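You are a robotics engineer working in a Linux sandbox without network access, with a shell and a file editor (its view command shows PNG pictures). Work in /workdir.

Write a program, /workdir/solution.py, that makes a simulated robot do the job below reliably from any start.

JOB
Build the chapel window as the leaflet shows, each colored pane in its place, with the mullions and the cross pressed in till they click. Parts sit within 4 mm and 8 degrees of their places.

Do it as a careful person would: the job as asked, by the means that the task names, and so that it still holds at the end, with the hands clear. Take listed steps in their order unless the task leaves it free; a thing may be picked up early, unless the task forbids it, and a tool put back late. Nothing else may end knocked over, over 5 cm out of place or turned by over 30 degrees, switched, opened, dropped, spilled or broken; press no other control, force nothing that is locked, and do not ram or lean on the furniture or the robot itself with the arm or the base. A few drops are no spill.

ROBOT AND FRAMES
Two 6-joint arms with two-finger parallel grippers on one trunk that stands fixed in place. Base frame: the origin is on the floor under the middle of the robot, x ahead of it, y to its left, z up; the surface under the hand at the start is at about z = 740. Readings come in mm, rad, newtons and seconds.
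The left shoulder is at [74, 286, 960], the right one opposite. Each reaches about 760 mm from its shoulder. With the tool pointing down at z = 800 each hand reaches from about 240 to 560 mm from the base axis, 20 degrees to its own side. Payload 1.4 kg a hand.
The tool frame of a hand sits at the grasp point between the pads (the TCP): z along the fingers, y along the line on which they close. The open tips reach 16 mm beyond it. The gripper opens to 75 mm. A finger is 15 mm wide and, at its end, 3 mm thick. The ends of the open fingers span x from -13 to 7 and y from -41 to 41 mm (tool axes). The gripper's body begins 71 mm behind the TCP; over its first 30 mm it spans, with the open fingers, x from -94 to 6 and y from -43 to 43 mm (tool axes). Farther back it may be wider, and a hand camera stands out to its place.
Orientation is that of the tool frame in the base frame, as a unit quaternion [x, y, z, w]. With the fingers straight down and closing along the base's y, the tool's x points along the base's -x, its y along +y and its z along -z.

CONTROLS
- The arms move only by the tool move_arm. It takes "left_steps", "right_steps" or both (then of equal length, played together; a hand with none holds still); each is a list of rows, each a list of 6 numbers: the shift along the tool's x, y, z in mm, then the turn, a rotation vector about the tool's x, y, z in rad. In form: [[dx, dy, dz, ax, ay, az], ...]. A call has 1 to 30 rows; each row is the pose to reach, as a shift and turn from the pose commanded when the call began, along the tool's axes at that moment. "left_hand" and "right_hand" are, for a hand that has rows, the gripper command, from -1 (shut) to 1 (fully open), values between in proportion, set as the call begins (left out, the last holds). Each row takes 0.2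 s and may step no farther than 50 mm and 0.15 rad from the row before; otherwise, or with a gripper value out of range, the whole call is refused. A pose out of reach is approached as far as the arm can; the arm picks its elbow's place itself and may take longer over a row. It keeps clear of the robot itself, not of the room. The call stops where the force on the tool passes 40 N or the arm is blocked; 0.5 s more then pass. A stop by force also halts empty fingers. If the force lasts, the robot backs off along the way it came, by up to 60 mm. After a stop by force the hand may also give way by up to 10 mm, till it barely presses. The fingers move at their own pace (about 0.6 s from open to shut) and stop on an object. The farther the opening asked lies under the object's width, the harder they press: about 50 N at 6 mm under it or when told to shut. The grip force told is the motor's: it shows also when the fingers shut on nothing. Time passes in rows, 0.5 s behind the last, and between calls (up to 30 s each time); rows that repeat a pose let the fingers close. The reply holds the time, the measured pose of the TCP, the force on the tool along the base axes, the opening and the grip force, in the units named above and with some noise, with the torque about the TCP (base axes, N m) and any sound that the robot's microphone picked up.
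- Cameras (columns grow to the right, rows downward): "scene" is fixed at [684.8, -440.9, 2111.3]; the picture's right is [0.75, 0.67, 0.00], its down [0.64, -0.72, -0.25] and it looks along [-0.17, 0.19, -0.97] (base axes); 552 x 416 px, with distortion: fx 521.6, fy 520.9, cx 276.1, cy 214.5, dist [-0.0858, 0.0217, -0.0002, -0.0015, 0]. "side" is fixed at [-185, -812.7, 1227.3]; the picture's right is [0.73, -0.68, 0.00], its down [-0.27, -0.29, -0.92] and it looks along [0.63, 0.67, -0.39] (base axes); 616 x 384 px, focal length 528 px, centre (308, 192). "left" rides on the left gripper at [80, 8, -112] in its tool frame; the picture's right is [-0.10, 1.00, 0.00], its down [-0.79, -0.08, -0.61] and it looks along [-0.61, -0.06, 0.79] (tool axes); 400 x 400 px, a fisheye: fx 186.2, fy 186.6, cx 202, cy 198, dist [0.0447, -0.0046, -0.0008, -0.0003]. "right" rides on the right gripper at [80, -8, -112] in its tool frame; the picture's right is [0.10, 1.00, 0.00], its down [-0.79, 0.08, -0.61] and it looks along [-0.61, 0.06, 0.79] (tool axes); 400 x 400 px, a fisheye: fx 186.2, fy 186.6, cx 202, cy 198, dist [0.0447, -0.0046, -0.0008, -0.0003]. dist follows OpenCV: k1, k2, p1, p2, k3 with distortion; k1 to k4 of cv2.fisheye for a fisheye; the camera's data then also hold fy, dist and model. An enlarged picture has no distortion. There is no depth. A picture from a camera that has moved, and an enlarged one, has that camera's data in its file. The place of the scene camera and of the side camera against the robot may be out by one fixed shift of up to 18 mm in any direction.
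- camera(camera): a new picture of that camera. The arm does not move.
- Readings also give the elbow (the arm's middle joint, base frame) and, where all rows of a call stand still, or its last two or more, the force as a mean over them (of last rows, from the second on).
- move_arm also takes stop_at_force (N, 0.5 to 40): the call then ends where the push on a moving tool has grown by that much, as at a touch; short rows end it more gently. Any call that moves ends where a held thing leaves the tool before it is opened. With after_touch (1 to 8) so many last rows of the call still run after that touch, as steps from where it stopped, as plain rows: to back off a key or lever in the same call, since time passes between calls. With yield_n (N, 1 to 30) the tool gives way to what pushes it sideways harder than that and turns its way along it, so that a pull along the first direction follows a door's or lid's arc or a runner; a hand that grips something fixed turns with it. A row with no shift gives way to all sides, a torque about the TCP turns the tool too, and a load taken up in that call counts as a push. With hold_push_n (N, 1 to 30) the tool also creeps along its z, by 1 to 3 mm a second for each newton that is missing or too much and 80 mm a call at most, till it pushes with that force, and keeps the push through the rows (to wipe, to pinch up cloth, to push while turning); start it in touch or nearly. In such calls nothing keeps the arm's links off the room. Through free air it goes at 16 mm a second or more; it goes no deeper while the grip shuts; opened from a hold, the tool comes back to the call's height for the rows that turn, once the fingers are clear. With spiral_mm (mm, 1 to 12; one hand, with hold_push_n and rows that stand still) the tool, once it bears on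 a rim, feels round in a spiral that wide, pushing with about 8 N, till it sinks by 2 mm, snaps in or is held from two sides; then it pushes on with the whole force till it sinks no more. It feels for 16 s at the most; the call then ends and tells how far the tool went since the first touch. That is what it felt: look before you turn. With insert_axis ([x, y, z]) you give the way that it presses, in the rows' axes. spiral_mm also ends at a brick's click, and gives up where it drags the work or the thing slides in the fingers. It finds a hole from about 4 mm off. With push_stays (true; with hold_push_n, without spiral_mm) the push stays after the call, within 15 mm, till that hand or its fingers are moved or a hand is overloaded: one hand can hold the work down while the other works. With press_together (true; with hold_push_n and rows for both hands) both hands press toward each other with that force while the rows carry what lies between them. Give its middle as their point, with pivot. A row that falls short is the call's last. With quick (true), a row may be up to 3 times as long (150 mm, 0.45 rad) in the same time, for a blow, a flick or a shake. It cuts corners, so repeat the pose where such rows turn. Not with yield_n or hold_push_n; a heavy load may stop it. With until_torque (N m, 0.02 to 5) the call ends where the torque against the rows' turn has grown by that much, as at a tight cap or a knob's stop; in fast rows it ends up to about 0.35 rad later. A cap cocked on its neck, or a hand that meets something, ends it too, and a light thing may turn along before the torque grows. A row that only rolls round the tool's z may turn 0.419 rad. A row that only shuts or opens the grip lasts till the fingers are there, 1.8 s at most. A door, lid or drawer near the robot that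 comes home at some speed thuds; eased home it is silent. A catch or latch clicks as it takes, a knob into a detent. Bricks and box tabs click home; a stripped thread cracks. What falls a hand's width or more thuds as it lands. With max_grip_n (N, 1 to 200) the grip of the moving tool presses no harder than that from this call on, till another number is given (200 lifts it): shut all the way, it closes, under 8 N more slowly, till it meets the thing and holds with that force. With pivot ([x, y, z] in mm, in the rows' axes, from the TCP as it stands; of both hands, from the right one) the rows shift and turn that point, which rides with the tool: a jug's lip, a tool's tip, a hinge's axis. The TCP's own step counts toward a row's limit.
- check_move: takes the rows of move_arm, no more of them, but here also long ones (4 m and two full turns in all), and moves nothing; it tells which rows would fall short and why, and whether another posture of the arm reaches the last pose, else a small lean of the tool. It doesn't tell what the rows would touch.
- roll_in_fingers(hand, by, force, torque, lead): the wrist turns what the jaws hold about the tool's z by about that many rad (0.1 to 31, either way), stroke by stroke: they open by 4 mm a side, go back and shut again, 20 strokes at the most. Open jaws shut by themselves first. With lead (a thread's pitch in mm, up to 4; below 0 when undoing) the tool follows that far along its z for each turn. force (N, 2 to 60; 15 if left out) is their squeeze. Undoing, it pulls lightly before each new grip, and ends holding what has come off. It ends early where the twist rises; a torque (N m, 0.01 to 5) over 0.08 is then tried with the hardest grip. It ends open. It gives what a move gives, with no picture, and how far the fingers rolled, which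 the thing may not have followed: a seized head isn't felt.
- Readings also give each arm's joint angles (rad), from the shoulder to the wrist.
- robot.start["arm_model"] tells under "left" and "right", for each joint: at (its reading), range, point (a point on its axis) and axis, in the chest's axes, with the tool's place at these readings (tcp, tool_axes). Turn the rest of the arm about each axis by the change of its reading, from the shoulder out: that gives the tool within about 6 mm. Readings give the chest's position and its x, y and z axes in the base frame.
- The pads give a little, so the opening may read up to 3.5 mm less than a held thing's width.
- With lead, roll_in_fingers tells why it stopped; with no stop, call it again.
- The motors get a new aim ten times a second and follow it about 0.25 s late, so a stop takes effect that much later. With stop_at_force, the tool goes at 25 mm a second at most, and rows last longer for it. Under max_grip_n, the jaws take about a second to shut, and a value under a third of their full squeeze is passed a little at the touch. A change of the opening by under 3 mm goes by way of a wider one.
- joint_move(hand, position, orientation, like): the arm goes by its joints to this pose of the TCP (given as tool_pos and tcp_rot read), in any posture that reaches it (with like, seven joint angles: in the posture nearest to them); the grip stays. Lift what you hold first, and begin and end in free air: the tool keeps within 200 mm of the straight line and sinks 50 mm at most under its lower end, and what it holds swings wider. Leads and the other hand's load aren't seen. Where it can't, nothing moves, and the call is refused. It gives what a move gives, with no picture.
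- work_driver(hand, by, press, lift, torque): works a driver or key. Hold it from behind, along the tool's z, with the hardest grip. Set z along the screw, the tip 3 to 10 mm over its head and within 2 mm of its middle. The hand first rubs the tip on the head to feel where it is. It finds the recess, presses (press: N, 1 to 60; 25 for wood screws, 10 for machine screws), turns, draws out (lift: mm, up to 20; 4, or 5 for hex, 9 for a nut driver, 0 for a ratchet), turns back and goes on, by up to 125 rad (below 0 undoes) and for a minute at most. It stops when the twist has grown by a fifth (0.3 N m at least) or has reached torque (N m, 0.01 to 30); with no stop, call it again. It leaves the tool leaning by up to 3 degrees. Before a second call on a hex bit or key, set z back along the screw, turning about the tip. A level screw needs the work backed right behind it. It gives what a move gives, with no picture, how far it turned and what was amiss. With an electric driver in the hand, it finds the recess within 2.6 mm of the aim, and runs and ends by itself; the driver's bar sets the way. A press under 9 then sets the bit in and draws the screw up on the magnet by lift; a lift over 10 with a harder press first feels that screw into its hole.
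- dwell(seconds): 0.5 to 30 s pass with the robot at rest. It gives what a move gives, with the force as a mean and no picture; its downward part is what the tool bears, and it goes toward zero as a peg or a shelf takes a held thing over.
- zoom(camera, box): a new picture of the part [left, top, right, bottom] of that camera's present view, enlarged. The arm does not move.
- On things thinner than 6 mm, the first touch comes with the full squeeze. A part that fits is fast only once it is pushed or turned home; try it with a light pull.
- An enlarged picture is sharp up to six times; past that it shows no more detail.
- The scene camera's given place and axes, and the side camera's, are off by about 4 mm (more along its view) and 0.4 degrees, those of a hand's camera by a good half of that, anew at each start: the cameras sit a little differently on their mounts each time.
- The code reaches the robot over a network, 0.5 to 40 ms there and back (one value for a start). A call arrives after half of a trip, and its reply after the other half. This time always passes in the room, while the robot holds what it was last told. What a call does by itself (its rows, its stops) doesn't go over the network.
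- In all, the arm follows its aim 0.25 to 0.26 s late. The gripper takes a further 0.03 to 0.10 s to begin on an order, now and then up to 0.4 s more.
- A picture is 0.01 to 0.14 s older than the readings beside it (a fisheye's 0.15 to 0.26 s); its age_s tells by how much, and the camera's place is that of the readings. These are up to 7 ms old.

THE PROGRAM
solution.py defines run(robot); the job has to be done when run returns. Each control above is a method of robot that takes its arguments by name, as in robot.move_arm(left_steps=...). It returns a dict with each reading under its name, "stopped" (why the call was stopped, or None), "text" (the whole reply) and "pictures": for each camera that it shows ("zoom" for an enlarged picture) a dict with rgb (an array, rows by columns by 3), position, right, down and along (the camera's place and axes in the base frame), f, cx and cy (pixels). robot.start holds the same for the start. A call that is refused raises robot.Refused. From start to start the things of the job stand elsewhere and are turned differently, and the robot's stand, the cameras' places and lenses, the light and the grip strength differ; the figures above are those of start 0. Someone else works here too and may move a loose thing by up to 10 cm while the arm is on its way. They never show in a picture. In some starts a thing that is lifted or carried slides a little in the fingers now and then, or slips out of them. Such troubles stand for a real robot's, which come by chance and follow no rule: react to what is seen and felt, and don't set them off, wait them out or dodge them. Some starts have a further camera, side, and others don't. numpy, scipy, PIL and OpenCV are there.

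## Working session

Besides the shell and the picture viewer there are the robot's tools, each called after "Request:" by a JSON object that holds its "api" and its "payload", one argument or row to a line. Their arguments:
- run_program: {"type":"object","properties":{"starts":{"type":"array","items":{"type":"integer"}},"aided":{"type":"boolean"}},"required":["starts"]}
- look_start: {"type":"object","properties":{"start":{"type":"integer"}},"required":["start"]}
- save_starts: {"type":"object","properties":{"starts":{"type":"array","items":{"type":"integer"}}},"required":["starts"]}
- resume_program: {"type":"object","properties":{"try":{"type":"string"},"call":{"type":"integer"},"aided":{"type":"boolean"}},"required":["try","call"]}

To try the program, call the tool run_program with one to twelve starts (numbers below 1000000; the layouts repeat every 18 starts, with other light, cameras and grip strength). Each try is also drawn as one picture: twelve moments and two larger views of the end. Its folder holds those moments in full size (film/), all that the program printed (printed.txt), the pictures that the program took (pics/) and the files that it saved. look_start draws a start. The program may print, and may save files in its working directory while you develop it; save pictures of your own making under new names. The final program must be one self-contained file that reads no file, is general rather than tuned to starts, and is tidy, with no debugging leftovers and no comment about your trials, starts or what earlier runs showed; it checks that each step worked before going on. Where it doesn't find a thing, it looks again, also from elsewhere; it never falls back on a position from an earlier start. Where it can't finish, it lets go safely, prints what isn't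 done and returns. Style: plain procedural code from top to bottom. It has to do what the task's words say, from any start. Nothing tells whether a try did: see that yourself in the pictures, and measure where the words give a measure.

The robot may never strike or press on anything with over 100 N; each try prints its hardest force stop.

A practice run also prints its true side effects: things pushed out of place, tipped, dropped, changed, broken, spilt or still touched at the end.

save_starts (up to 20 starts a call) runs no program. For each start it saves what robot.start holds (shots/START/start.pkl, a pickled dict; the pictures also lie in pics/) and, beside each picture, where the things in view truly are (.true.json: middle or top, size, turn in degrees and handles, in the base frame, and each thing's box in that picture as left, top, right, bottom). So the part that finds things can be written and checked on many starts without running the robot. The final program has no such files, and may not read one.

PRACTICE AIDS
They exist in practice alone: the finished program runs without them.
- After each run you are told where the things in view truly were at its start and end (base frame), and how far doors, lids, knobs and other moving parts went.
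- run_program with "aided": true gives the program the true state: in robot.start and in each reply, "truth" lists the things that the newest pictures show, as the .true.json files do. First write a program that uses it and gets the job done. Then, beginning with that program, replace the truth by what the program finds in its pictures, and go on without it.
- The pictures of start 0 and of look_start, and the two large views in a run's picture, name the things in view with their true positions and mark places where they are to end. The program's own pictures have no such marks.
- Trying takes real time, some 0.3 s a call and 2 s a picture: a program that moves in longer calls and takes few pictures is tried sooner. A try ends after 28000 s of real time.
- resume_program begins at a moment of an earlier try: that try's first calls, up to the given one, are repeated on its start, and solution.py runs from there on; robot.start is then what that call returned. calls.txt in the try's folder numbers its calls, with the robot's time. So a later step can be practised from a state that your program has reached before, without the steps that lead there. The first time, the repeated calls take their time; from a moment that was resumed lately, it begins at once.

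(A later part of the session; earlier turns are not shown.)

```bash
cd /workdir && cat src/p6_look.py
```

```text
# ---------------------------------------------------------------- keeping track of things and arms

def doubt(key, spread):
    """Grow the uncertainty of an arm's joint offsets or of a thing's pose."""
    if key not in belief.slots:
        belief.slots[key] = len(belief.cover) + np.arange(6)
        belief.cover = np.pad(belief.cover, (0, 6))
    rows = belief.slots[key]
    belief.cover[rows, rows] += np.square(spread)


def group(base):
    """A thing and all that stands on it."""
    return [name for name, thing in things.items() if thing["base"] == base]


def picture(arm):
    view = make_view(arm.hand, arm.robot.camera(camera=arm.hand)["pictures"][arm.hand])
    view["pose"] = arm.tool @ arm.mount
    return view


def close_up(arm, view, points):
    """An enlarged picture of the part of a hand's view that holds the points."""
    pixels = project(view, points)
    half = np.clip(np.ptp(pixels, axis=0).max() / 2 + 8, 34, 120)
    middle = np.clip((pixels.min(0) + pixels.max(0)) / 2, half + 20, 380 - half)
    box = np.r_[middle - half, middle + half].tolist()
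    zoom = make_view(arm.hand, arm.robot.zoom(camera=arm.hand, box=box)["pictures"]["zoom"])
    zoom["pose"] = view["pose"]
    return zoom


def sight(arm, base, views, turns=(0.0,), enough=0.5):
    """Fit a group to a hand's pictures, and share the correction between the things and the arms."""
    names, before, centre = group(base), things[base]["pose"], things[base]["pose"][:3, 3]
    doubt(arm.hand, [0.001] * 6)
    slopes = np.zeros((6, len(belief.cover)))
    slopes[:, belief.slots[base]] = np.eye(6)
    slopes[:, belief.slots[arm.hand]] = -jacobian(arm.hand, arm.joints, centre)
    expected = slopes @ belief.cover @ slopes.T + np.diag([0.5] * 3 + [0.001] * 3) ** 2
    fits = []
    for angle in turns:
        flip = before @ turn(Z, angle) @ inverse(before)
        move_things(names, flip)
        fits.append((*fit(names, views, centre, np.linalg.cholesky(expected)), flip))
        move_things(names, inverse(flip))
    move, found, left, flip = max(fits, key=lambda result: result[1])
    if found < enough:
        return False
    move_things(names, flip)
    seen_from = inverse(move @ things[base]["pose"]) @ arm.tool
    gain = belief.cover @ slopes.T @ inverse(expected)
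    change = gain @ step_between(shift(*centre), move @ shift(*centre))
    belief.cover += gain @ (left @ left.T - expected) @ gain.T
    for key, rows in belief.slots.items():
        if key in arms:
            arms[key].offset = arms[key].offset + change[rows]
        elif group(key):
            move_things(group(key), correction(change[rows], things[key]["pose"][:3, 3]))
    exact = joints_for(arm.hand, things[base]["pose"] @ seen_from) - arm.read
    arm.offset = exact if abs(exact - arm.offset).max() < 0.03 else arm.offset
    follow_arm(arm)
    for view in views:
        view["pose"] = arm.tool @ arm.mount
    return True


def refit(name, views, frame, spreads, enough=0.4):
    """Fit one part alone, free to shift and turn in a frame; each further spread has to fit better by its margin.

    A close-up, which comes last among the views, leads the search within a narrow spread.
    """
    axes, best, most = np.kron(np.eye(2), frame[:3, :3]), None, 0.0
    for margin, spread in spreads.items():
        if most + margin < 1:
            move, found, _ = fit([name], views[::-1] if max(spread) < 3 else views, frame[:3, 3], axes * spread)
            if found > max(enough, most + margin):
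                best = move
            most = max(most, found)
    if best is not None:
        move_things([name], best)
    return best is not None


def find_mount(arm, view):
    """Correct the camera's place on the hand by where it sees the fingers."""
    names = [arm.hand + " finger+", arm.hand + " finger-"]
    move, found, _ = fit(names, [view], arm.tool[:3, 3], np.eye(6)[:, :3] * 2.5)
    if found > 0.5:
        arm.mount = inverse(move @ arm.tool) @ arm.tool @ arm.mount


# ---------------------------------------------------------------- finding the things

def rider(shape_name, pose):
    return {"shape": shape_name, "pose": pose}


KIT = {
    "plinth": {},
    "pane rack": {f"pane {k + 1}": rider("tinted pane", shift(x, y, RACK_FLOOR)) for k, (x, y) in enumerate(PANE_SLOTS)},
    "mullion rack": {f"mullion {k + 1}": rider("mullion", shift(x, y, RACK_FLOOR)) for k, (x, y) in enumerate(RACK_SOCKETS)},
    "gable": {},
    "holder": {"cross": rider("cross", shift(z=RACK_FLOOR))},
    "light 1": {},
    "light 2": {},
}
RACKS = ("plinth", "pane rack", "mullion rack", "holder")
NOWHERE = shift(z=-500)
LOOK_ALIKE_TURNS = {"plinth": (0, np.pi), "holder": (0, np.pi / 2)}


def places_for(base, view, count):
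    """Where a picture may show a thing with what stands on it, leaving out places that are taken."""
    back = inverse(things[base]["pose"])
    members = [rider(things[name]["shape"], back @ things[name]["pose"]) for name in group(base)]
    yaws = [0.0] if kind_of(base) == "light" else np.arange(0, 180, 15 if base == "holder" else 5) * DEG
    places = [pose for _, pose in likely_places(view, members, yaws, count + 4)]
    return [pose for pose in places if gaps(apply(pose, [(0, 0, 12)]), 0, [base, *SIDE])[0] > 5][:count]


def set_down(base, pose):
    """Believe a group to stand at a pose, and forget what was known of its place."""
    move_things(group(base), pose @ inverse(things[base]["pose"]))
    doubt(base, [0] * 6)
    belief.cover[belief.slots[base]] = belief.cover[:, belief.slots[base]] = 0


def scene_view():
    """A picture from above, with the camera's place set right by the things that are known."""
    view = make_view("scene", arms["left"].robot.camera(camera="scene")["pictures"]["scene"])
    names = [name for base in RACKS if base not in belief.lost for name in group(base)]
    if names:
        move, found, _ = fit(names, [view], np.array([*TABLE_MIDDLE, TABLE]), np.diag([10, 10, 8, 0.005, 0.005, 0.01]))
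        view["pose"] = inverse(move) @ view["pose"] if found > 0.4 else view["pose"]
    return view


def look_over(point, distance=290, swing=0.0, slant=15 * DEG):
    """Take a picture of a point with the hand that gets there best."""
    views = [(*viewpoint(arm, point, distance, swing, slant), arm) for arm in arms.values() if not arm.held]
    joints, cost, arm = min(views, key=lambda view: view[1] + abs(point[1] - 300 * SIDE[view[2].hand]) / 300)
    if not np.isfinite(cost):
        raise Trouble("no hand gets a view of the place")
    travel(arm, joints)
    return arm, picture(arm)


def confirm(base):
    """Check from near by that a thing is about where it is believed to be."""
    doubt(base, [10, 10, 0, 0, 0, 0 if kind_of(base) == "light" else 0.06 + 0.15 * (base == "holder")])
    for swing in (0.0, 0.7):
        arm, view = look_over(things[base]["pose"][:3, 3] + [0, 0, 30], swing=swing)
        if sight(arm, base, [view], LOOK_ALIKE_TURNS.get(base, (0,))):
            return True
    return False


def search_views(near):
    """Pictures of the table: from above with the arms parked, and then from the hands."""
    for arm in arms.values():
        travel(arm, PARKED)
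    yield scene_view()
    points = [np.array([x, y, TABLE]) for x in (330, 560) for y in (-330, -110, 110, 330)]
    for point in sorted(points, key=lambda point: length(point - near)):
        yield look_over(point, 330)[1]


def search_rack(base):
    """Look for a thing that stands upright, but not where it was believed to."""
    tried, believed = [], things[base]["pose"]
    for view in search_views(believed[:3, 3]):
        for pose in places_for(base, view, 2):
            if sum(length(pose[:3, 3] - other) < 25 for other in tried) < 2:
                tried.append(pose[:3, 3])
                set_down(base, pose)
                if confirm(base):
                    return
                set_down(base, believed)
    raise Trouble(f"the {base} was not found", base)


def middle_of(name):
    points = SHAPES[things[name]["shape"]]["points"]
    return apply(things[name]["pose"], [(points.min(0) + points.max(0)) / 2])[0]


def outline_of(name):
    return apply(things[name]["pose"], SHAPES[things[name]["shape"]]["points"])


def best_pose(name, poses, views, spread):
    """Fit a part from several poses and keep the best; gives the share of its outline that was found."""
    fits = []
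    for pose in poses:
        things[name]["pose"] = pose
        move, found, _ = fit([name], views, middle_of(name), np.diag(spread))
        move_things([name], move)
        fits.append((found * (gaps(middle_of(name)[None] + [0, 0, 5], 0, [name, *SIDE])[0] > 0), move @ pose))
    found, things[name]["pose"] = max(fits, key=lambda result: result[0])
    return found


def bed_down(name):
    """Square up a part that lies about as it would at rest, and put it on what is just under it."""
    pose, middle = things[name]["pose"], middle_of(name)
    ups = (RESTS[kind_of(name)][:, None] @ SYMMETRIES[kind_of(name)])[..., 2, :3].reshape(-1, 3) @ pose[:3, :3].T
    tilt = np.cross(ups[ups[:, 2].argmax()], [0, 0, 1])
    level = length(tilt) < 0.08
    move_things([name], correction(np.r_[0, 0, 0, tilt * level], middle))
    gap = gaps(outline_of(name), 0, [name, *SIDE]).min()
    set_down(name, shift(z=-gap * (abs(gap) < 10)) @ things[name]["pose"])
    doubt(name, [3, 3, 0, 0, 0, 0.03] if level else [3, 3, 1, 0.03, 0.03, 0.03])


def sight_racks(arm, view, point):
    """Set a hand's place right by the racks round a point."""
    for base in RACKS:
        if length((things[base]["pose"][:3, 3] - point)[:2]) < 250 and base not in belief.lost:
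            sight(arm, base, [view])


def look_near(point, swing, slant):
    arm, view = look_over(point, 240, swing, slant)
    sight_racks(arm, view, point)
    return arm, view


def pin_down(name, arm, view, swing):
    """Tell from close-ups of its ends which way up a part lies, and check its pose from another side."""
    if kind_of(name) != "light":
        heights = SHAPES[things[name]["shape"]]["points"][:, 2]
        ends = [close_up(arm, view, outline_of(name)[heights == z]) for z in (heights.min(), heights.max())]
        half = shift(z=heights.max() / 2)
        turns = half @ turn(X, np.array([0, 0, 180, 180]) * DEG) @ turn(Z, np.array([0, 90, 0, 90]) * DEG) @ inverse(half)
        if best_pose(name, things[name]["pose"] @ turns, ends, [1, 1, 3, 0.02, 0.02, 0.02]) < 0.55:
            return False
    bed_down(name)
    arm, view = look_over(middle_of(name), 240, swing + 0.7, 35 * DEG)
    return sight(arm, name, [view, close_up(arm, view, outline_of(name))], enough=0.55)


def still_there(name):
    """Look for a part about where it is believed to be: it may have shifted, or stick askew."""
    believed, middle = things[name]["pose"], middle_of(name)
    arm, view = look_near(middle, 0.0, 30 * DEG)
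    for wobble, enough in ((0.01, 0.88), (0.2, 0.65)):
        moves = chance.normal(size=(16, 6)) * [6, 6, 6, wobble, wobble, 0.2]
        poses = [correction(move, middle) @ believed for move in moves]
        if best_pose(name, poses, [view], [5, 5, 5, 0.4 * wobble, 0.4 * wobble, 0.08]) > enough:
            return pin_down(name, arm, view, 0.0)
    return False


def locate(name, point, swing):
    """Look near a point for a part that may lie in any way."""
    arm, view = look_near(point, swing, (15 + 20 * abs(swing)) * DEG)
    for pixels in stray_patches(view, SHAPES[things[name]["shape"]]["solids"][0]["paint"], point)[:2]:
        middle = pixels.mean(0)
        zoom = close_up(arm, view, at_height(view, middle + 1.5 * (pixels - middle), 0))
        for wobble, enough in ((0.0, 0.6), (0.3, 0.65)):
            things[name]["pose"] = NOWHERE
            poses = likely_poses(zoom, name, project(zoom, at_height(view, [middle], 0))[0], wobble)
            if best_pose(name, poses, [zoom], [2, 2, 6, 0.01 + wobble / 3, 0.01 + wobble / 3, 0.06]) > enough:
                return pin_down(name, arm, view, swing)
    return False


def search_part(name):
    """Look for a part that has fallen or was moved: where it last was, and then wherever its paint shows."""
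    things[name]["base"], last, tried = name, belief.worked_at, []
    if things[name]["pose"][2, 3] > 0:
        last = belief.worked_at = np.r_[middle_of(name)[:2], TABLE + 15]
        if still_there(name):
            return
    things[name]["pose"] = NOWHERE
    for view in search_views(last):
        patches = stray_patches(view, SHAPES[things[name]["shape"]]["solids"][0]["paint"], last)
        for point in [at_height(view, [pixels.mean(0)], 15)[0] for pixels in patches[:2]] + [last] * (not tried):
            visits = sum(length(point - other) < 40 for other in tried)
            tried.append(point)
            if visits < 3 and locate(name, point, (0.0, -0.7, 0.5)[visits]):
                return
            things[name]["pose"] = NOWHERE
    raise Trouble(f"{name} was not found", name)


def find_stands(view):
    """The leaflet's stand, and one that turns its back on the robot, rise behind the kit."""
    for name, facing in (("leaflet stand", -90), ("other stand", 90)):
        taken = [thing["pose"][:3, 3] for thing in things.values() if thing["shape"] == "stand"]
        yaws, fits = (facing + np.arange(-24, 25, 4)) * DEG, []
        for _, pose in likely_places(view, [rider("stand", np.eye(4))], yaws, 4, (755, 50), (195, 650), 8.0):
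            if all(length(pose[:3, 3] - other) > 300 for other in taken):
                things[name] = {"shape": "stand", "pose": pose, "base": name}
                move, found, _ = fit([name], [view], pose[:3, 3], np.eye(6)[:, [0, 1, 5]] * [25, 25, 0.06])
                fits.append((found, move @ pose))
        if fits:
            things[name]["pose"] = max(fits, key=lambda result: result[0])[1]


def name_panes():
    """Tell by its paint which pane stands in each slot of the rack."""
    paints, names = [paint for row in PANE_ROWS for paint in row], list(KIT["pane rack"])
    probes = [(x, 0, z) for x in range(-22, 23, 4) for z in (28, 33, 38)]
    match = np.zeros((len(paints), len(names)))
    for count, swing in enumerate((0.0, 0.7, -0.7)):
        arm, view = look_over(things["pane rack"]["pose"][:3, 3] + [0, 0, 30], swing=swing)
        if not sight(arm, "pane rack", [view]):
            raise Trouble("the pane rack is not where it was", "pane rack")
        pixels = np.array([project(view, apply(things[name]["pose"], probes)) for name in names])
        match += np.array([sample(paint_map(view, paint), pixels).mean(1) for paint in paints])
        chosen = linear_sum_assignment(-match)
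        if np.sort(match[chosen])[1] > 0.35 * (count + 1):
            break
    for k, slot in zip(*chosen):
        things[names[slot]]["shape"] = paints[k] + " pane"


def wake(robot):
    """Set up the models of the arms, and of their cameras."""
    for hand in SIDE:
        arms[hand] = make_arm(robot, hand)
        doubt(hand, [0.02, 0.02, 0.02, 0.04, 0.04, 0.04])
    things["shelf"] = {"shape": "shelf", "pose": np.eye(4), "base": "shelf"}
    note(robot.start)
    for arm in arms.values():
        view = make_view(arm.hand, robot.start["pictures"][arm.hand])
        learn_cast(view)
        find_mount(arm, view)


def survey():
    """Find the kit: roughly from above, with the arms parked, and then from near by."""
    for arm in arms.values():
        travel(arm, PARKED)
    view = scene_view()
    learn_cast(view)
    find_stands(view)
    for base, riders in KIT.items():
        things[base] = {"shape": base.rstrip(" 12"), "pose": np.eye(4), "base": base}
        things.update({name: dict(part, base=base) for name, part in riders.items()})
        set_down(base, NOWHERE)
        for pose in places_for(base, view, 1):
            set_down(base, pose)
    for base in KIT:
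        if things[base]["pose"][2, 3] < 0 or not confirm(base):
            set_down(base, NOWHERE)
            belief.lost.append(base)
```

```bash
cd /workdir && cat src/p7_job.py; cat hooks.py
```

```text
# ---------------------------------------------------------------- handling a part

def top_of(name):
    return apply(things[name]["pose"], [(0, 0, SHAPES[things[name]["shape"]]["points"][:, 2].max())])[0]


def inspect(arm, name):
    """Look at a part that stands ahead of the hand."""
    view, base = picture(arm), things[name]["base"]
    if not sight(arm, base, [view]):
        raise Trouble(f"the {base} is not where it was", base)
    turned = things[name]["pose"] @ turn(Z, np.pi / 2)
    if base == "holder" and gold_covered(view, turned) > gold_covered(view, things[name]["pose"]):
        things[name]["pose"] = turned
        raise Trouble("the cross stands the other way")
    play = {0: (0.8, 0.6, 0.1, 0.02, 0.01, 0.02)}
    if base != name and not refit(name, [view], things[name]["pose"] @ shift(z=8), play):
        raise Trouble(f"{name} is not in the {base}", name)


def check_grip(arm, views=None):
    """See how the held part sits in the fingers: as believed, a little off, slid down, or swung between the pads."""
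    spreads = {0: (0.1, 0.1, 0.1, 0.001, 0.001, 0.001), 0.02: (1, 0.6, 1, 0.008, 0.007, 0.008),
               0.04: (1.2, 0.6, 6, 0.008, 0.01, 0.008), 0.2: (10, 0.6, 12, 0.008, 0.25, 0.008)}
    if arm.opening < arm.width / 2:
        raise Trouble(f"{arm.held} has left the hand")
    if views is None:
        view, points = picture(arm), outline_of(arm.held)
        views = [view, close_up(arm, view, points[points[:, 2] < points[:, 2].min() + 75])]
    plumb = arm.tool @ shift(z=5) @ turn(Y, np.arctan2(arm.tool[2, 0], arm.tool[2, 2]))
    seen = refit(arm.held, views, plumb, spreads)
    arm.grip = inverse(arm.tool) @ things[arm.held]["pose"]
    return seen


def grab(move):
    """Shut the fingers on a part."""
    arm, name, width = move.arm, move.name, move.grip[1]

    def goal(rise=0.0):
        return shift(z=rise) @ things[name]["pose"] @ move.grasp

    belief.tried.append((name, arm.hand, move.grip))
    above = outline_of(name)[:, 2].max() - apply(goal(), [(6, 0, 16)])[0, 2] + 18
    travel(arm, joints_for(arm.hand, goal(above)), gape(width))
    inspect(arm, name)
    settle(arm, goal(above - 5), TIPS, 2.0, 0.03)
    slide(arm, goal(4))
    sight(arm, things[name]["base"], [picture(arm)])
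    settle(arm, goal(), TIPS, 0.8, 0.015)
    if length(step_between(goal(), arm.tool)[:3]) > 6:
        raise Trouble(f"the hand does not get to {name}", name)
    shut(arm)
    if not max(0.8, width - 4.5) < arm.opening < width + 3:
        set_fingers(arm, gape(width))
        raise Trouble(f"the fingers did not close on {name}", name)
    miss = step_between(goal(), arm.tool)
    arm.held, arm.width, things[name]["base"] = name, arm.opening, arm.hand
    arm.grip = inverse(move.grasp @ from_step(miss * [1, 0, 1, 0, 1, 0]))
    for place in STEPS:
        place.part = None if place.part == name else place.part


def catches_due():
    return sum(place.catch for place in STEPS if place.part)


def press_home(arm, catches):
    """Push straight down, harder each time, till so many catches have been heard to take; then ease off."""
    for push in (3.0, 4.5, 6.0):
        drive(arm, [joints_for(arm.hand, shift(z=-1.5) @ arm.tool)], push)
        if belief.latched >= catches:
            break
    if push > 3:
        drive(arm, [arm.joints], 3.0)


def press_on_top(arm, name):
    """Press a part home with the shut finger tips."""
    shut(arm)
    corners = np.array([(6, 0, 15.6), (-7.4, 0, 15.6)])
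    tip = corners[apply(arm.tool, corners)[:, 2].argmin()]
    goal = shift(*top_of(name) - apply(arm.tool, [tip])[0]) @ arm.tool
    for _ in range(3):
        slide(arm, shift(z=6) @ goal)
        settle(arm, shift(z=4) @ goal, tip, 1.0, 0.05)
        slide(arm, goal)
        press_home(arm, catches_due())
        if belief.latched >= catches_due():
            break
    lift(arm, 25)


def let_go(arm, place):
    """Open the fingers, draw back, and check that the part sits in its place."""
    name, arm.held = arm.held, None
    things[name].update(base="plinth", pose=place_pose(place))
    place.part = name
    set_fingers(arm, arm.width + 10)
    lift(arm, 50)
    if not is_seated(arm, name):
        things[name]["pose"], place.part = place_pose(place, place.entry), None
        raise Trouble(f"{name} does not sit in its place", name)


def is_seated(arm, name):
    """Look at a part that was just let go: from where the hand is, and then from other sides."""
    for swing in (None, 0.0, 0.7, -0.7):
        arm, view = (arm, picture(arm)) if swing is None else look_over(middle_of(name), 230, swing, 30 * DEG)
        if not sight(arm, "plinth", [view]):
            continue
        seat, views = things[name]["pose"], [view, close_up(arm, view, outline_of(name))]
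        seen = refit(name, views, seat, {0: (1, 1, 1.5, 0.02, 0.02, 0.02), 0.04: (2, 2, 6, 0.05, 0.05, 0.03)}, 0.5)
        off = abs(outline_of(name) - apply(seat, SHAPES[things[name]["shape"]]["points"]))
        if not seen or off.max() > 3.5 or kind_of(name) in ("pane", "mullion"):
            things[name]["pose"] = seat
        if seen and off.max() < {"cross": 6, "mullion": 12}.get(kind_of(name), 3.5):
            return True
    return False


def best_twist(arm, place):
    """The turn, among those that leave the held part as it is, with which it goes to a place best."""
    turns = SYMMETRIES[kind_of(arm.held)]
    costs = working_costs(arm, place_pose(place, place.release + 2) @ turns @ inverse(arm.grip), arm.width + 10, 0.2)
    if not np.isfinite(costs.min()):
        raise Trouble(f"{arm.held} can't be put there as it is held")
    return turns[costs.argmin()]


def leave(arm, spot):
    """Lower the held part till it is felt to touch the table, and leave it there."""
    name, pose = arm.held, spot.pose @ best_twist(arm, spot)
    belief.worked_at = spot.pose[:3, 3]
    travel(arm, joints_for(arm.hand, shift(z=28) @ pose @ inverse(arm.grip)))
    check_grip(arm)
    sight_racks(arm, picture(arm), spot.pose[:3, 3])
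    slide(arm, shift(z=14) @ pose @ inverse(arm.grip))
    settle(arm, shift(z=11) @ pose @ inverse(arm.grip), TIPS, 2.0, 0.012)
    for drop in (8, 7, 7, 7):
        height = middle_of(name)[2]
        dip(arm, middle_of(name), drop, 0.8)
        if height - middle_of(name)[2] < drop - 3:
            break
    arm.held, things[name]["base"] = None, name
    set_down(name, shift(*(things[name]["pose"] - pose)[:2, 3]) @ pose)
    doubt(name, [4, 4, 0, 0, 0, 0.04])
    set_fingers(arm, arm.width + 10)
    lift(arm, 50)


def put(arm, place):
    """Take the held part to its place in the window, guided by the hand's camera, and leave it there."""
    name, twist = arm.held, best_twist(arm, place)
    foot, dropped = apply(inverse(twist), [(0, 0, 0)]), place.release > 0 and not place.catch

    def goal(rise):
        return place_pose(place, rise) @ twist @ inverse(arm.grip)

    def foot_now():
        return apply(things[name]["pose"], foot)[0]

    def height():
        return foot_now()[2] - place_pose(place)[2, 3]

    def look():
        view = picture(arm)
        mouth = apply(place_pose(place, place.entry), circle(place.span, 0, corners=8))
        views = [view, close_up(arm, view, np.vstack([mouth, outline_of(name) if dropped else foot_now()]))]
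        if not check_grip(arm, views):
            raise Trouble(f"{name} is not seen in the hand")
        if not sight(arm, "plinth", views):
            raise Trouble("the plinth is not where it was", "plinth")
        if place.on == "gable":
            refit("gable", views, things["gable"]["pose"], {0: (1.2, 0.6, 0.3, 0.01, 0.002, 0.005)})

    def line_up(aside):
        slide(arm, goal(place.entry + 9))
        for count in range(5):
            lean = shoulder_lean(arm, foot_now())
            across = lean * min(8.5, place.entry + 7 - place.release) + aside * unit((foot_now() - (arm.tool @ arm.mount)[:3, 3])[:2])
            was_there = settle(arm, shift(*across) @ goal(place.entry + 6), apply(arm.grip, foot)[0], 0.7, 0.012, lean)
            if count and was_there:
                break
            look()

    def enter():
        low = max(place.release, place.entry - 7)
        for push, slack in ((0.0, 2.2), (0.0, 3.3), (0.3, 3.3)) if dropped else ((0.8, 2.2), (2.0, 2.2)):
            dip(arm, foot_now(), height() - low, push)
            if height() < low + slack:
                return True
        return False

    belief.worked_at = place_pose(place)[:3, 3]
    asides = (-40, 40) if name == "gable" and abs(arm.grip[1, 1]) > 0.7 else (0,)
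    hovers = joints_for(arm.hand, goal(place.entry + 25) @ shift(y=np.array(asides)))
    travel(arm, hovers[leeway(hovers).argmax()])
    if kind_of(name) in ("pane", "cross"):
        shut(arm, GENTLE)
    look()
    for aside in (0.0, 0.0, 1.4, -1.4):
        line_up(aside)
        if enter():
            break
    else:
        raise Trouble(f"{name} does not go in")
    if place.catch and not place.release:
        slide(arm, goal(0))
        press_home(arm, catches_due() + 1)
    let_go(arm, place)
    if place.catch and place.release:
        press_on_top(arm, name)


def carry_out(move):
    """Pick a part up and take it to the window, or to a spot on the table."""
    grab(move)
    slide(move.arm, shift(z=45) @ move.arm.tool)
    check_grip(move.arm)
    (put if move.place.on else leave)(move.arm, move.place)


# ---------------------------------------------------------------- the job

MULLION_TOP = PLINTH_TOP - SOCKET_DEPTH + MULLION_LENGTH
WINDOW = SOCKETS[0][1]
STEPS = [
    *(make_place("light", shift(x, y, PLINTH_TOP - RECESS_DEPTH), "plinth", RECESS_DEPTH, span=25) for x, y in RECESSES),
    *(make_place("mullion", shift(x, y, PLINTH_TOP - SOCKET_DEPTH), "plinth", SOCKET_DEPTH, span=25, catch=True)
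      for x, y in SOCKETS),
    *(make_place(paint + " pane", shift(x, WINDOW, z), "plinth", MULLION_TOP - z, MULLION_TOP - z - 3, span=42)
      for z, paints in zip(PLINTH_TOP + PANE_HEIGHT * np.arange(3), PANE_ROWS) for x, paint in zip((-64, 0, 64), paints)),
    make_place("gable", shift(0, WINDOW, MULLION_TOP - GABLE_DEPTH), "plinth", GABLE_DEPTH, GABLE_DEPTH + 1.5, span=110),
    make_place("cross", shift(z=GABLE_TOP - BOSS_DEPTH), "gable", BOSS_DEPTH, 5.0, span=22, catch=True),
]
MULLION_STEPS, GABLE_STEP = STEPS[2:6], STEPS[-2]
MOST_STEPS, MOST_FAILURES = 120, 10


def loose_parts(shape_name):
    placed = [place.part for place in STEPS]
    return [name for name, thing in things.items() if thing["shape"] == shape_name and name not in placed]


def next_move(place):
    """The next move towards filling a place: straight there, by way of the table, or to make room."""
    names = loose_parts(place.shape)
    move = cheapest(direct_move(name, place) for name in names)
    if move.cost > 1.8:
        move = cheapest([move, move_by_table(names, place)])
    for name in names:
        if not np.isfinite(move.cost):
            points = [things[name]["pose"][:3, 3], place_pose(place)[:3, 3]]
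            others = list(in_the_way(name, place, [other for other in loose_parts("mullion") if other != name]))
            move = move_by_table(others, MULLION_STEPS[-1], points) if others else move
    if not np.isfinite(move.cost):
        raise Trouble(f"no hand can take a {place.shape} to its place", names[0])
    return move


def set_aside(arm):
    """Leave the held part on the table, upright if that can be done."""
    spots = free_spots(arm.held, True)
    poses = np.array([spot.pose for spot in spots]).reshape(-1, 1, 4, 4) @ SYMMETRIES[kind_of(arm.held)]
    costs = (working_costs(arm, poses @ inverse(arm.grip), gape(arm.width)) + 4 * (1 - poses[..., 2, 2])).min(1)
    if not np.isfinite(costs).any():
        raise Trouble(f"there is no spot for {arm.held}")
    leave(arm, spots[costs.argmin()])


def loosest_mullion():
    """The place whose mullion stands farthest from true; those that were pressed again already count less."""
    places, offs = [place for place in MULLION_STEPS if place.part], []
    arm, view = look_over(np.mean([top_of(place.part) for place in places], 0) - [0, 0, 50], 260, slant=35 * DEG)
    if not sight(arm, "plinth", [view]):
        raise Trouble("the plinth is not where it was", "plinth")
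    for place in places:
        seat = things[place.part]["pose"] = place_pose(place)
        top = top_of(place.part)
        refit(place.part, [view, close_up(arm, view, [top - [0, 0, 25]])], seat @ shift(z=8),
              {0: (0.3, 0.3, 1, 0.006, 0.006, 0.01), 0.04: (0.3, 0.3, 1, 0.04, 0.04, 0.02)})
        offs.append(top_of(place.part) - top)
    scores = [min(length(off), 3) - length((top_of(place.part) - belief.worked_at)[:2]) / 100
              - 2 * belief.reseated.count(place.part) for place, off in zip(places, offs)]
    return places[np.argmax(scores)]


def press_cross():
    """Come down on the cross once more with the shut finger tips, wherever the gable stands."""
    poses, costs = grasps_for(0, 0, 0, 0, 0, 0, 0)
    tools = shift(*top_of("gable") + [0, 0, 6]) @ turn(Z, np.arange(0, 360, 30) * DEG)[:, None] @ poses
    arm, costs = min(((arm, working_costs(arm, tools, 0) + costs) for arm in arms.values()), key=lambda way: way[1].min())
    if np.isfinite(costs.min()):
        travel(arm, joints_for(arm.hand, shift(z=25) @ tools.reshape(-1, 4, 4)[costs.argmin()]), 20)
        inspect(arm, "gable")
        press_on_top(arm, "gable")


def secure():
    """A catch has let go or never took: press the cross again, or the likeliest mullion, with the gable off."""
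    if len(belief.reseated) > 14:
        raise Trouble("a catch is open")
    if STEPS[-1].part and len(belief.reseated) % 6 == 0:
        things["gable"]["shape"] = GABLE_STEP.shape = "crown"
        things.pop("cross", None)
        belief.reseated.append("cross")
        press_cross()
        return
    if GABLE_STEP.part:
        move = move_by_table(["gable"], GABLE_STEP)
        if not np.isfinite(move.cost):
            raise Trouble("no hand can take the gable off")
        carry_out(move)
        return
    place, catches = loosest_mullion(), belief.latched + 1
    belief.reseated.append(place.part)
    move = direct_move(place.part, place, widths=[18])
    move = move if move.cost < 2.5 else direct_move(place.part, place)
    if np.isfinite(move.cost):
        grab(move)
        slide(move.arm, place_pose(place) @ inverse(move.arm.grip))
        press_home(move.arm, catches)
        let_go(move.arm, place)


def recover(trouble):
    """Take the hands out of the work, and note what has to be looked for."""
    if trouble.missing and trouble.missing not in belief.lost:
        belief.lost.append(trouble.missing)
    for arm in arms.values():
        if arm.held:
            shut(arm)
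        if arm.held and arm.opening < arm.width / 2:
            name, arm.held = arm.held, None
            belief.lost.insert(0, name)
            things[name]["base"] = name
            move_things([name], shift(z=min(0, TABLE + RACK_FLOOR - outline_of(name)[:, 2].min())))
        for place in MULLION_STEPS:
            if arm.held and length((things[arm.held]["pose"] - place_pose(place))[:3, 3]) < 4:
                let_go(arm, place)
        if clearance(arm.hand, arm.joints, arm.opening, load_of(arm)) < 15:
            lift(arm, 40)


def take_step(failures):
    """Do the next thing that the job needs; False when there is none left."""
    place = next((place for place in STEPS if not place.part), None)
    carrier = next((arm for arm in arms.values() if arm.held), None)
    if "plinth" not in things:
        survey()
    elif belief.lost:
        (search_rack if belief.lost[0] in RACKS else search_part)(belief.lost[0])
        belief.lost.pop(0)
    elif loose_parts("tinted pane"):
        name_panes()
    elif carrier and things[carrier.held]["shape"] == place.shape and failures % 3:
        put(carrier, place)
    elif carrier:
        set_aside(carrier)
    elif belief.latched < catches_due():
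        secure()
    elif place:
        belief.reseated.clear()
        carry_out(next_move(place))
    else:
        return False
    return True


def finish(robot):
    """Set down what is still held, take the hands away, and tell what is not done."""
    for arm in arms.values():
        try:
            if arm.held:
                set_aside(arm)
            travel(arm, PARKED)
        except (Trouble, robot.Refused) as error:
            print("The", arm.hand, "hand could not get clear:", error)
    left = [place.shape for place in STEPS if not place.part]
    if left:
        print("Not in place:", ", ".join(left))
    if belief.latched < catches_due():
        print("Not all catches have clicked home.")


def run(robot):
    wake(robot)
    trouble, failures, done = None, 0, 0
    for _ in range(MOST_STEPS):
        try:
            if trouble:
                recover(trouble)
            trouble = None
            if not take_step(failures):
                break
        except (Trouble, robot.Refused) as error:
            trouble, failures = error if isinstance(error, Trouble) else Trouble(str(error)), failures + 1
        filled = sum(bool(place.part) for place in STEPS)
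        if filled > done:
            done, failures = filled, 0
        if failures > MOST_FAILURES:
            break
    if trouble:
        print("Given up:", trouble)
    finish(robot)
# ---- development hooks
import pickle,time,sys,os
np.set_printoptions(precision=2,suppress=True,linewidth=220)
DEV=SimpleNamespace(pics=[],n=0,t0=time.time(),calls=0,last=None,truth={},log=open('dev.txt','w'),keep=True)
def say(*a):
    DEV.log.write('[%d %.0fs] '%(DEV.calls,time.time()-DEV.t0)+' '.join(str(x) for x in a)+'\n');DEV.log.flush()
def state(): return {k:dict(v) for k,v in things.items()}
def overlay(view,names,k=2):
    im=cv2.resize(view['rgb'].astype(np.uint8)[:,:,::-1],None,fx=k,fy=k,interpolation=cv2.INTER_CUBIC)
    e=visible_edges(view,names,900)
    if len(e['at']):
        u=project(view,e['at']);o,c=edge_offsets(view,e,u,2)
        for p,oo,cc,cr,sc in zip(u,o,c,e['crease'],e['scale']):
            good=cc>.3 and abs(oo)<.4+2*np.hypot(.3,.15*sc)
            cv2.circle(im,tuple(int(round(((x+.5)*k-.5)*8)) for x in p),7,((255,255,0) if good else (255,0,255)) if cr else ((0,255,0) if good else (0,0,255)),-1,cv2.LINE_AA,3)
    return im
_fit=fit
def fit(names,views,centre,spread,search=True):
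    st=state();r=_fit(names,views,centre,spread,search);DEV.n+=1
    tw=step_between(shift(*centre),r[0]@shift(*centre))
    say('  fit#%d'%DEV.n,names[0],len(views),'found %.2f'%r[1],'move',tw[:3].round(1),(tw[3:]/DEG).round(1))
    vs=[]
    for v in views:
        if 'id' not in v:
            v['id']=len(DEV.pics);DEV.pics.append(1);cv2.imwrite('view%03d.png'%v['id'],v['rgb'].astype(np.uint8)[:,:,::-1])
        vs.append({k:x for k,x in v.items() if k not in('rgb','maps')})
    with open('fits.pkl','ab') as f: pickle.dump(dict(n=DEV.n,names=names,views=vs,centre=centre,spread=spread,state=st,casts=dict(casts),result=r),f)
    return r
class Spy:
    def __init__(s,robot): s.r=robot;s.start=robot.start;s.Refused=robot.Refused
    def __getattr__(s,k):
        def f(**a):
            DEV.calls+=1;r=getattr(s.r,k)(**a)
            for t in r.get('truth') or []: DEV.truth.setdefault(t['name'],[]).append(t)
            if k=='camera': DEV.seen=r.get('truth')
            if r.get('heard') or r.get('stopped'): say('   !!',k,r.get('heard'),r.get('stopped'))
            for key in r:
                if 'out of reach' in key: say('   !!',key,r[key])
            DEV.last=r;return r
        return f
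def checkpoint():
    A={h:{a:b for a,b in vars(x).items() if a!='robot'} for h,x in arms.items()}
    pickle.dump((state(),vars(belief),A,dict(casts),DEV.calls,[p.part for p in STEPS]),open('ck%04d.pkl'%DEV.calls,'wb'))
def resume(robot,path):
    st,b,A,c,DEV.calls,parts=pickle.load(open(path,'rb'));things.update(st);vars(belief).update(b);casts.update(c)
    for h in A: arms[h]=SimpleNamespace(robot=robot,**A[h])
    for p,n in zip(STEPS,parts): p.part=n
_settle=settle;_drive=drive
def settle(arm,goal,tip,*a,**k):
    DEV.goal=(goal,tip);DEV.trail=[]
    try: return _settle(arm,goal,tip,*a,**k)
    finally: DEV.goal=None;say('    settle',a[:2],' '.join(DEV.trail))
def drive(arm,*a,**k):
    _drive(arm,*a,**k)
    if getattr(DEV,'goal',None):
        g,t=DEV.goal;d=apply(arm.tool,[t])[0]-apply(g,[t])[0]
        DEV.trail.append('(%.1f %.1f %.1f|%.1f)'%(*d,length(step_between(g,arm.tool)[3:])/DEG))
def tell(robot,cam='scene',keys=('mull','gable')):
    r=robot.camera(camera=cam)
    return ' | '.join('%s %s z%.0f-%.0f y%.0f t%d'%(t['name'][-12:],np.round(t['centre']).astype(int).tolist(),*t['foot_top_z'],t['yaw'],t['tilt']) for t in r.get('truth') or [] if any(k in t['name'] for k in keys))
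def wrap(name,before=None,after=None):
    f=globals()[name]
    def g(*a,**k):
        if before: before(*a,**k)
        r=f(*a,**k)
        if after: after(r,*a,**k)
        return r
    globals()[name]=g
def where(arm):
    if not arm.held or not getattr(DEV,'place',None): return ''
    d=inverse(place_pose(DEV.place,DEV.place.entry))@things[arm.held]['pose']
    return '%s tilt %.1f F%s'%(d[:3,3].round(1),np.arccos(min(1,abs(d[2,2])))/DEG,arm.force)
def snapshot(tag):
    for cam in ('scene','left','right'):
        p=DEV.robot.r.camera(camera=cam)['pictures'][cam];DEV.calls+=1;cv2.imwrite('tr_%s_%s.png'%(tag,cam),p['rgb'][:,:,::-1])
wrap('take_step',lambda *a:checkpoint())
wrap('grab',lambda m:say('=====',m.name,things[m.name]['shape'],'->',m.place.on or m.place.pose[:2,3].round(),m.arm.hand,m.grip[1],'tilt %.0f'%(np.arccos(-m.grasp[2,2])/DEG),'cost %.2f'%m.cost),
     lambda r,m:say('closed',m.arm.opening,step_between(m.grasp,inverse(m.arm.grip))[:3]))
wrap('put',lambda arm,p:setattr(DEV,'place',p),lambda r,arm,p:(setattr(DEV,'place',None),say('PUT',p.part,'latched',belief.latched)))
wrap('leave',lambda arm,p:setattr(DEV,'place',p),lambda r,arm,p:(setattr(DEV,'place',None),say('PUT table latched',belief.latched)))
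wrap('dip',lambda arm,*a:say('over',where(arm)),lambda r,arm,*a:say('dip',a[2],where(arm)))
wrap('let_go',lambda arm,*a:say('let go',where(arm)))
wrap('press_home',None,lambda r,arm,c:say('pressed',where(arm),arm.force,belief.latched,'of',c))
wrap('is_seated',None,lambda r,arm,n:say('seated',n,r))
wrap('confirm',None,lambda r,b:say('confirm',b,r,things[b]['pose'][:3,3].round(),'%.0f'%(heading(things[b]['pose'])/DEG)))
_sight=sight
def sight(arm,base,views,*a,**k):
    o=arm.offset.copy();T=arm.tool;P=things[base]['pose'];r=_sight(arm,base,views,*a,**k)
    with open('sights.pkl','ab') as f: pickle.dump(dict(call=DEV.calls,hand=arm.hand,base=base,ok=r,n=len(views),held=arm.held,aim=arm.aim,read=arm.read,before=o,after=arm.offset,P0=P,P1=things[base]['pose'],sag=arm.sag,truth=getattr(DEV,'seen',None),fit=DEV.n,eye=views[0]['pose'],part=dict(things[arm.held]) if arm.held else None),f)
    if r and len(views)>1: say('   look',(inverse(things[base]['pose'])@arm.tool-inverse(P)@T)[:3,3].round(1),where(arm))
    return r
wrap('loosest_mullion',None,lambda r:say('loosest',r.part,[(p.part[-1],(top_of(p.part)-apply(place_pose(p),[(0,0,149)])[0]).round(1)) for p in MULLION_STEPS if p.part],tell(DEV.robot,keys=('mull',))))
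wrap('locate',None,lambda r,n,p,s:say('locate',n,p.round(),r,middle_of(n).round(),things[n]['pose'][2,:3]))
def _trouble(t):
    say('TROUBLE',t,'| missing',t.missing,[(a.held,a.opening) for a in arms.values()]);snapshot('%04d'%DEV.calls)
    say('   truth',tell(DEV.robot,keys=('pane','mull','gable','light','plinth','cross')))
wrap('recover',_trouble)
_run=run;_wake=wake;FROM=None
def wake(robot):
    if FROM: resume(robot,'/workdir/runs/%s/ck%04d.pkl'%FROM)
    else: _wake(robot)
def run(robot):
    import traceback
    DEV.robot=Spy(robot)
    try: _run(DEV.robot)
    except BaseException: say(traceback.format_exc())
    say('END latched',belief.latched,'filled',sum(bool(p.part) for p in STEPS),'t',DEV.last.get('t'))
    pickle.dump({'state':state(),'truth':{k:v[-6:] for k,v in DEV.truth.items()}},open('end.pkl','wb'))
```

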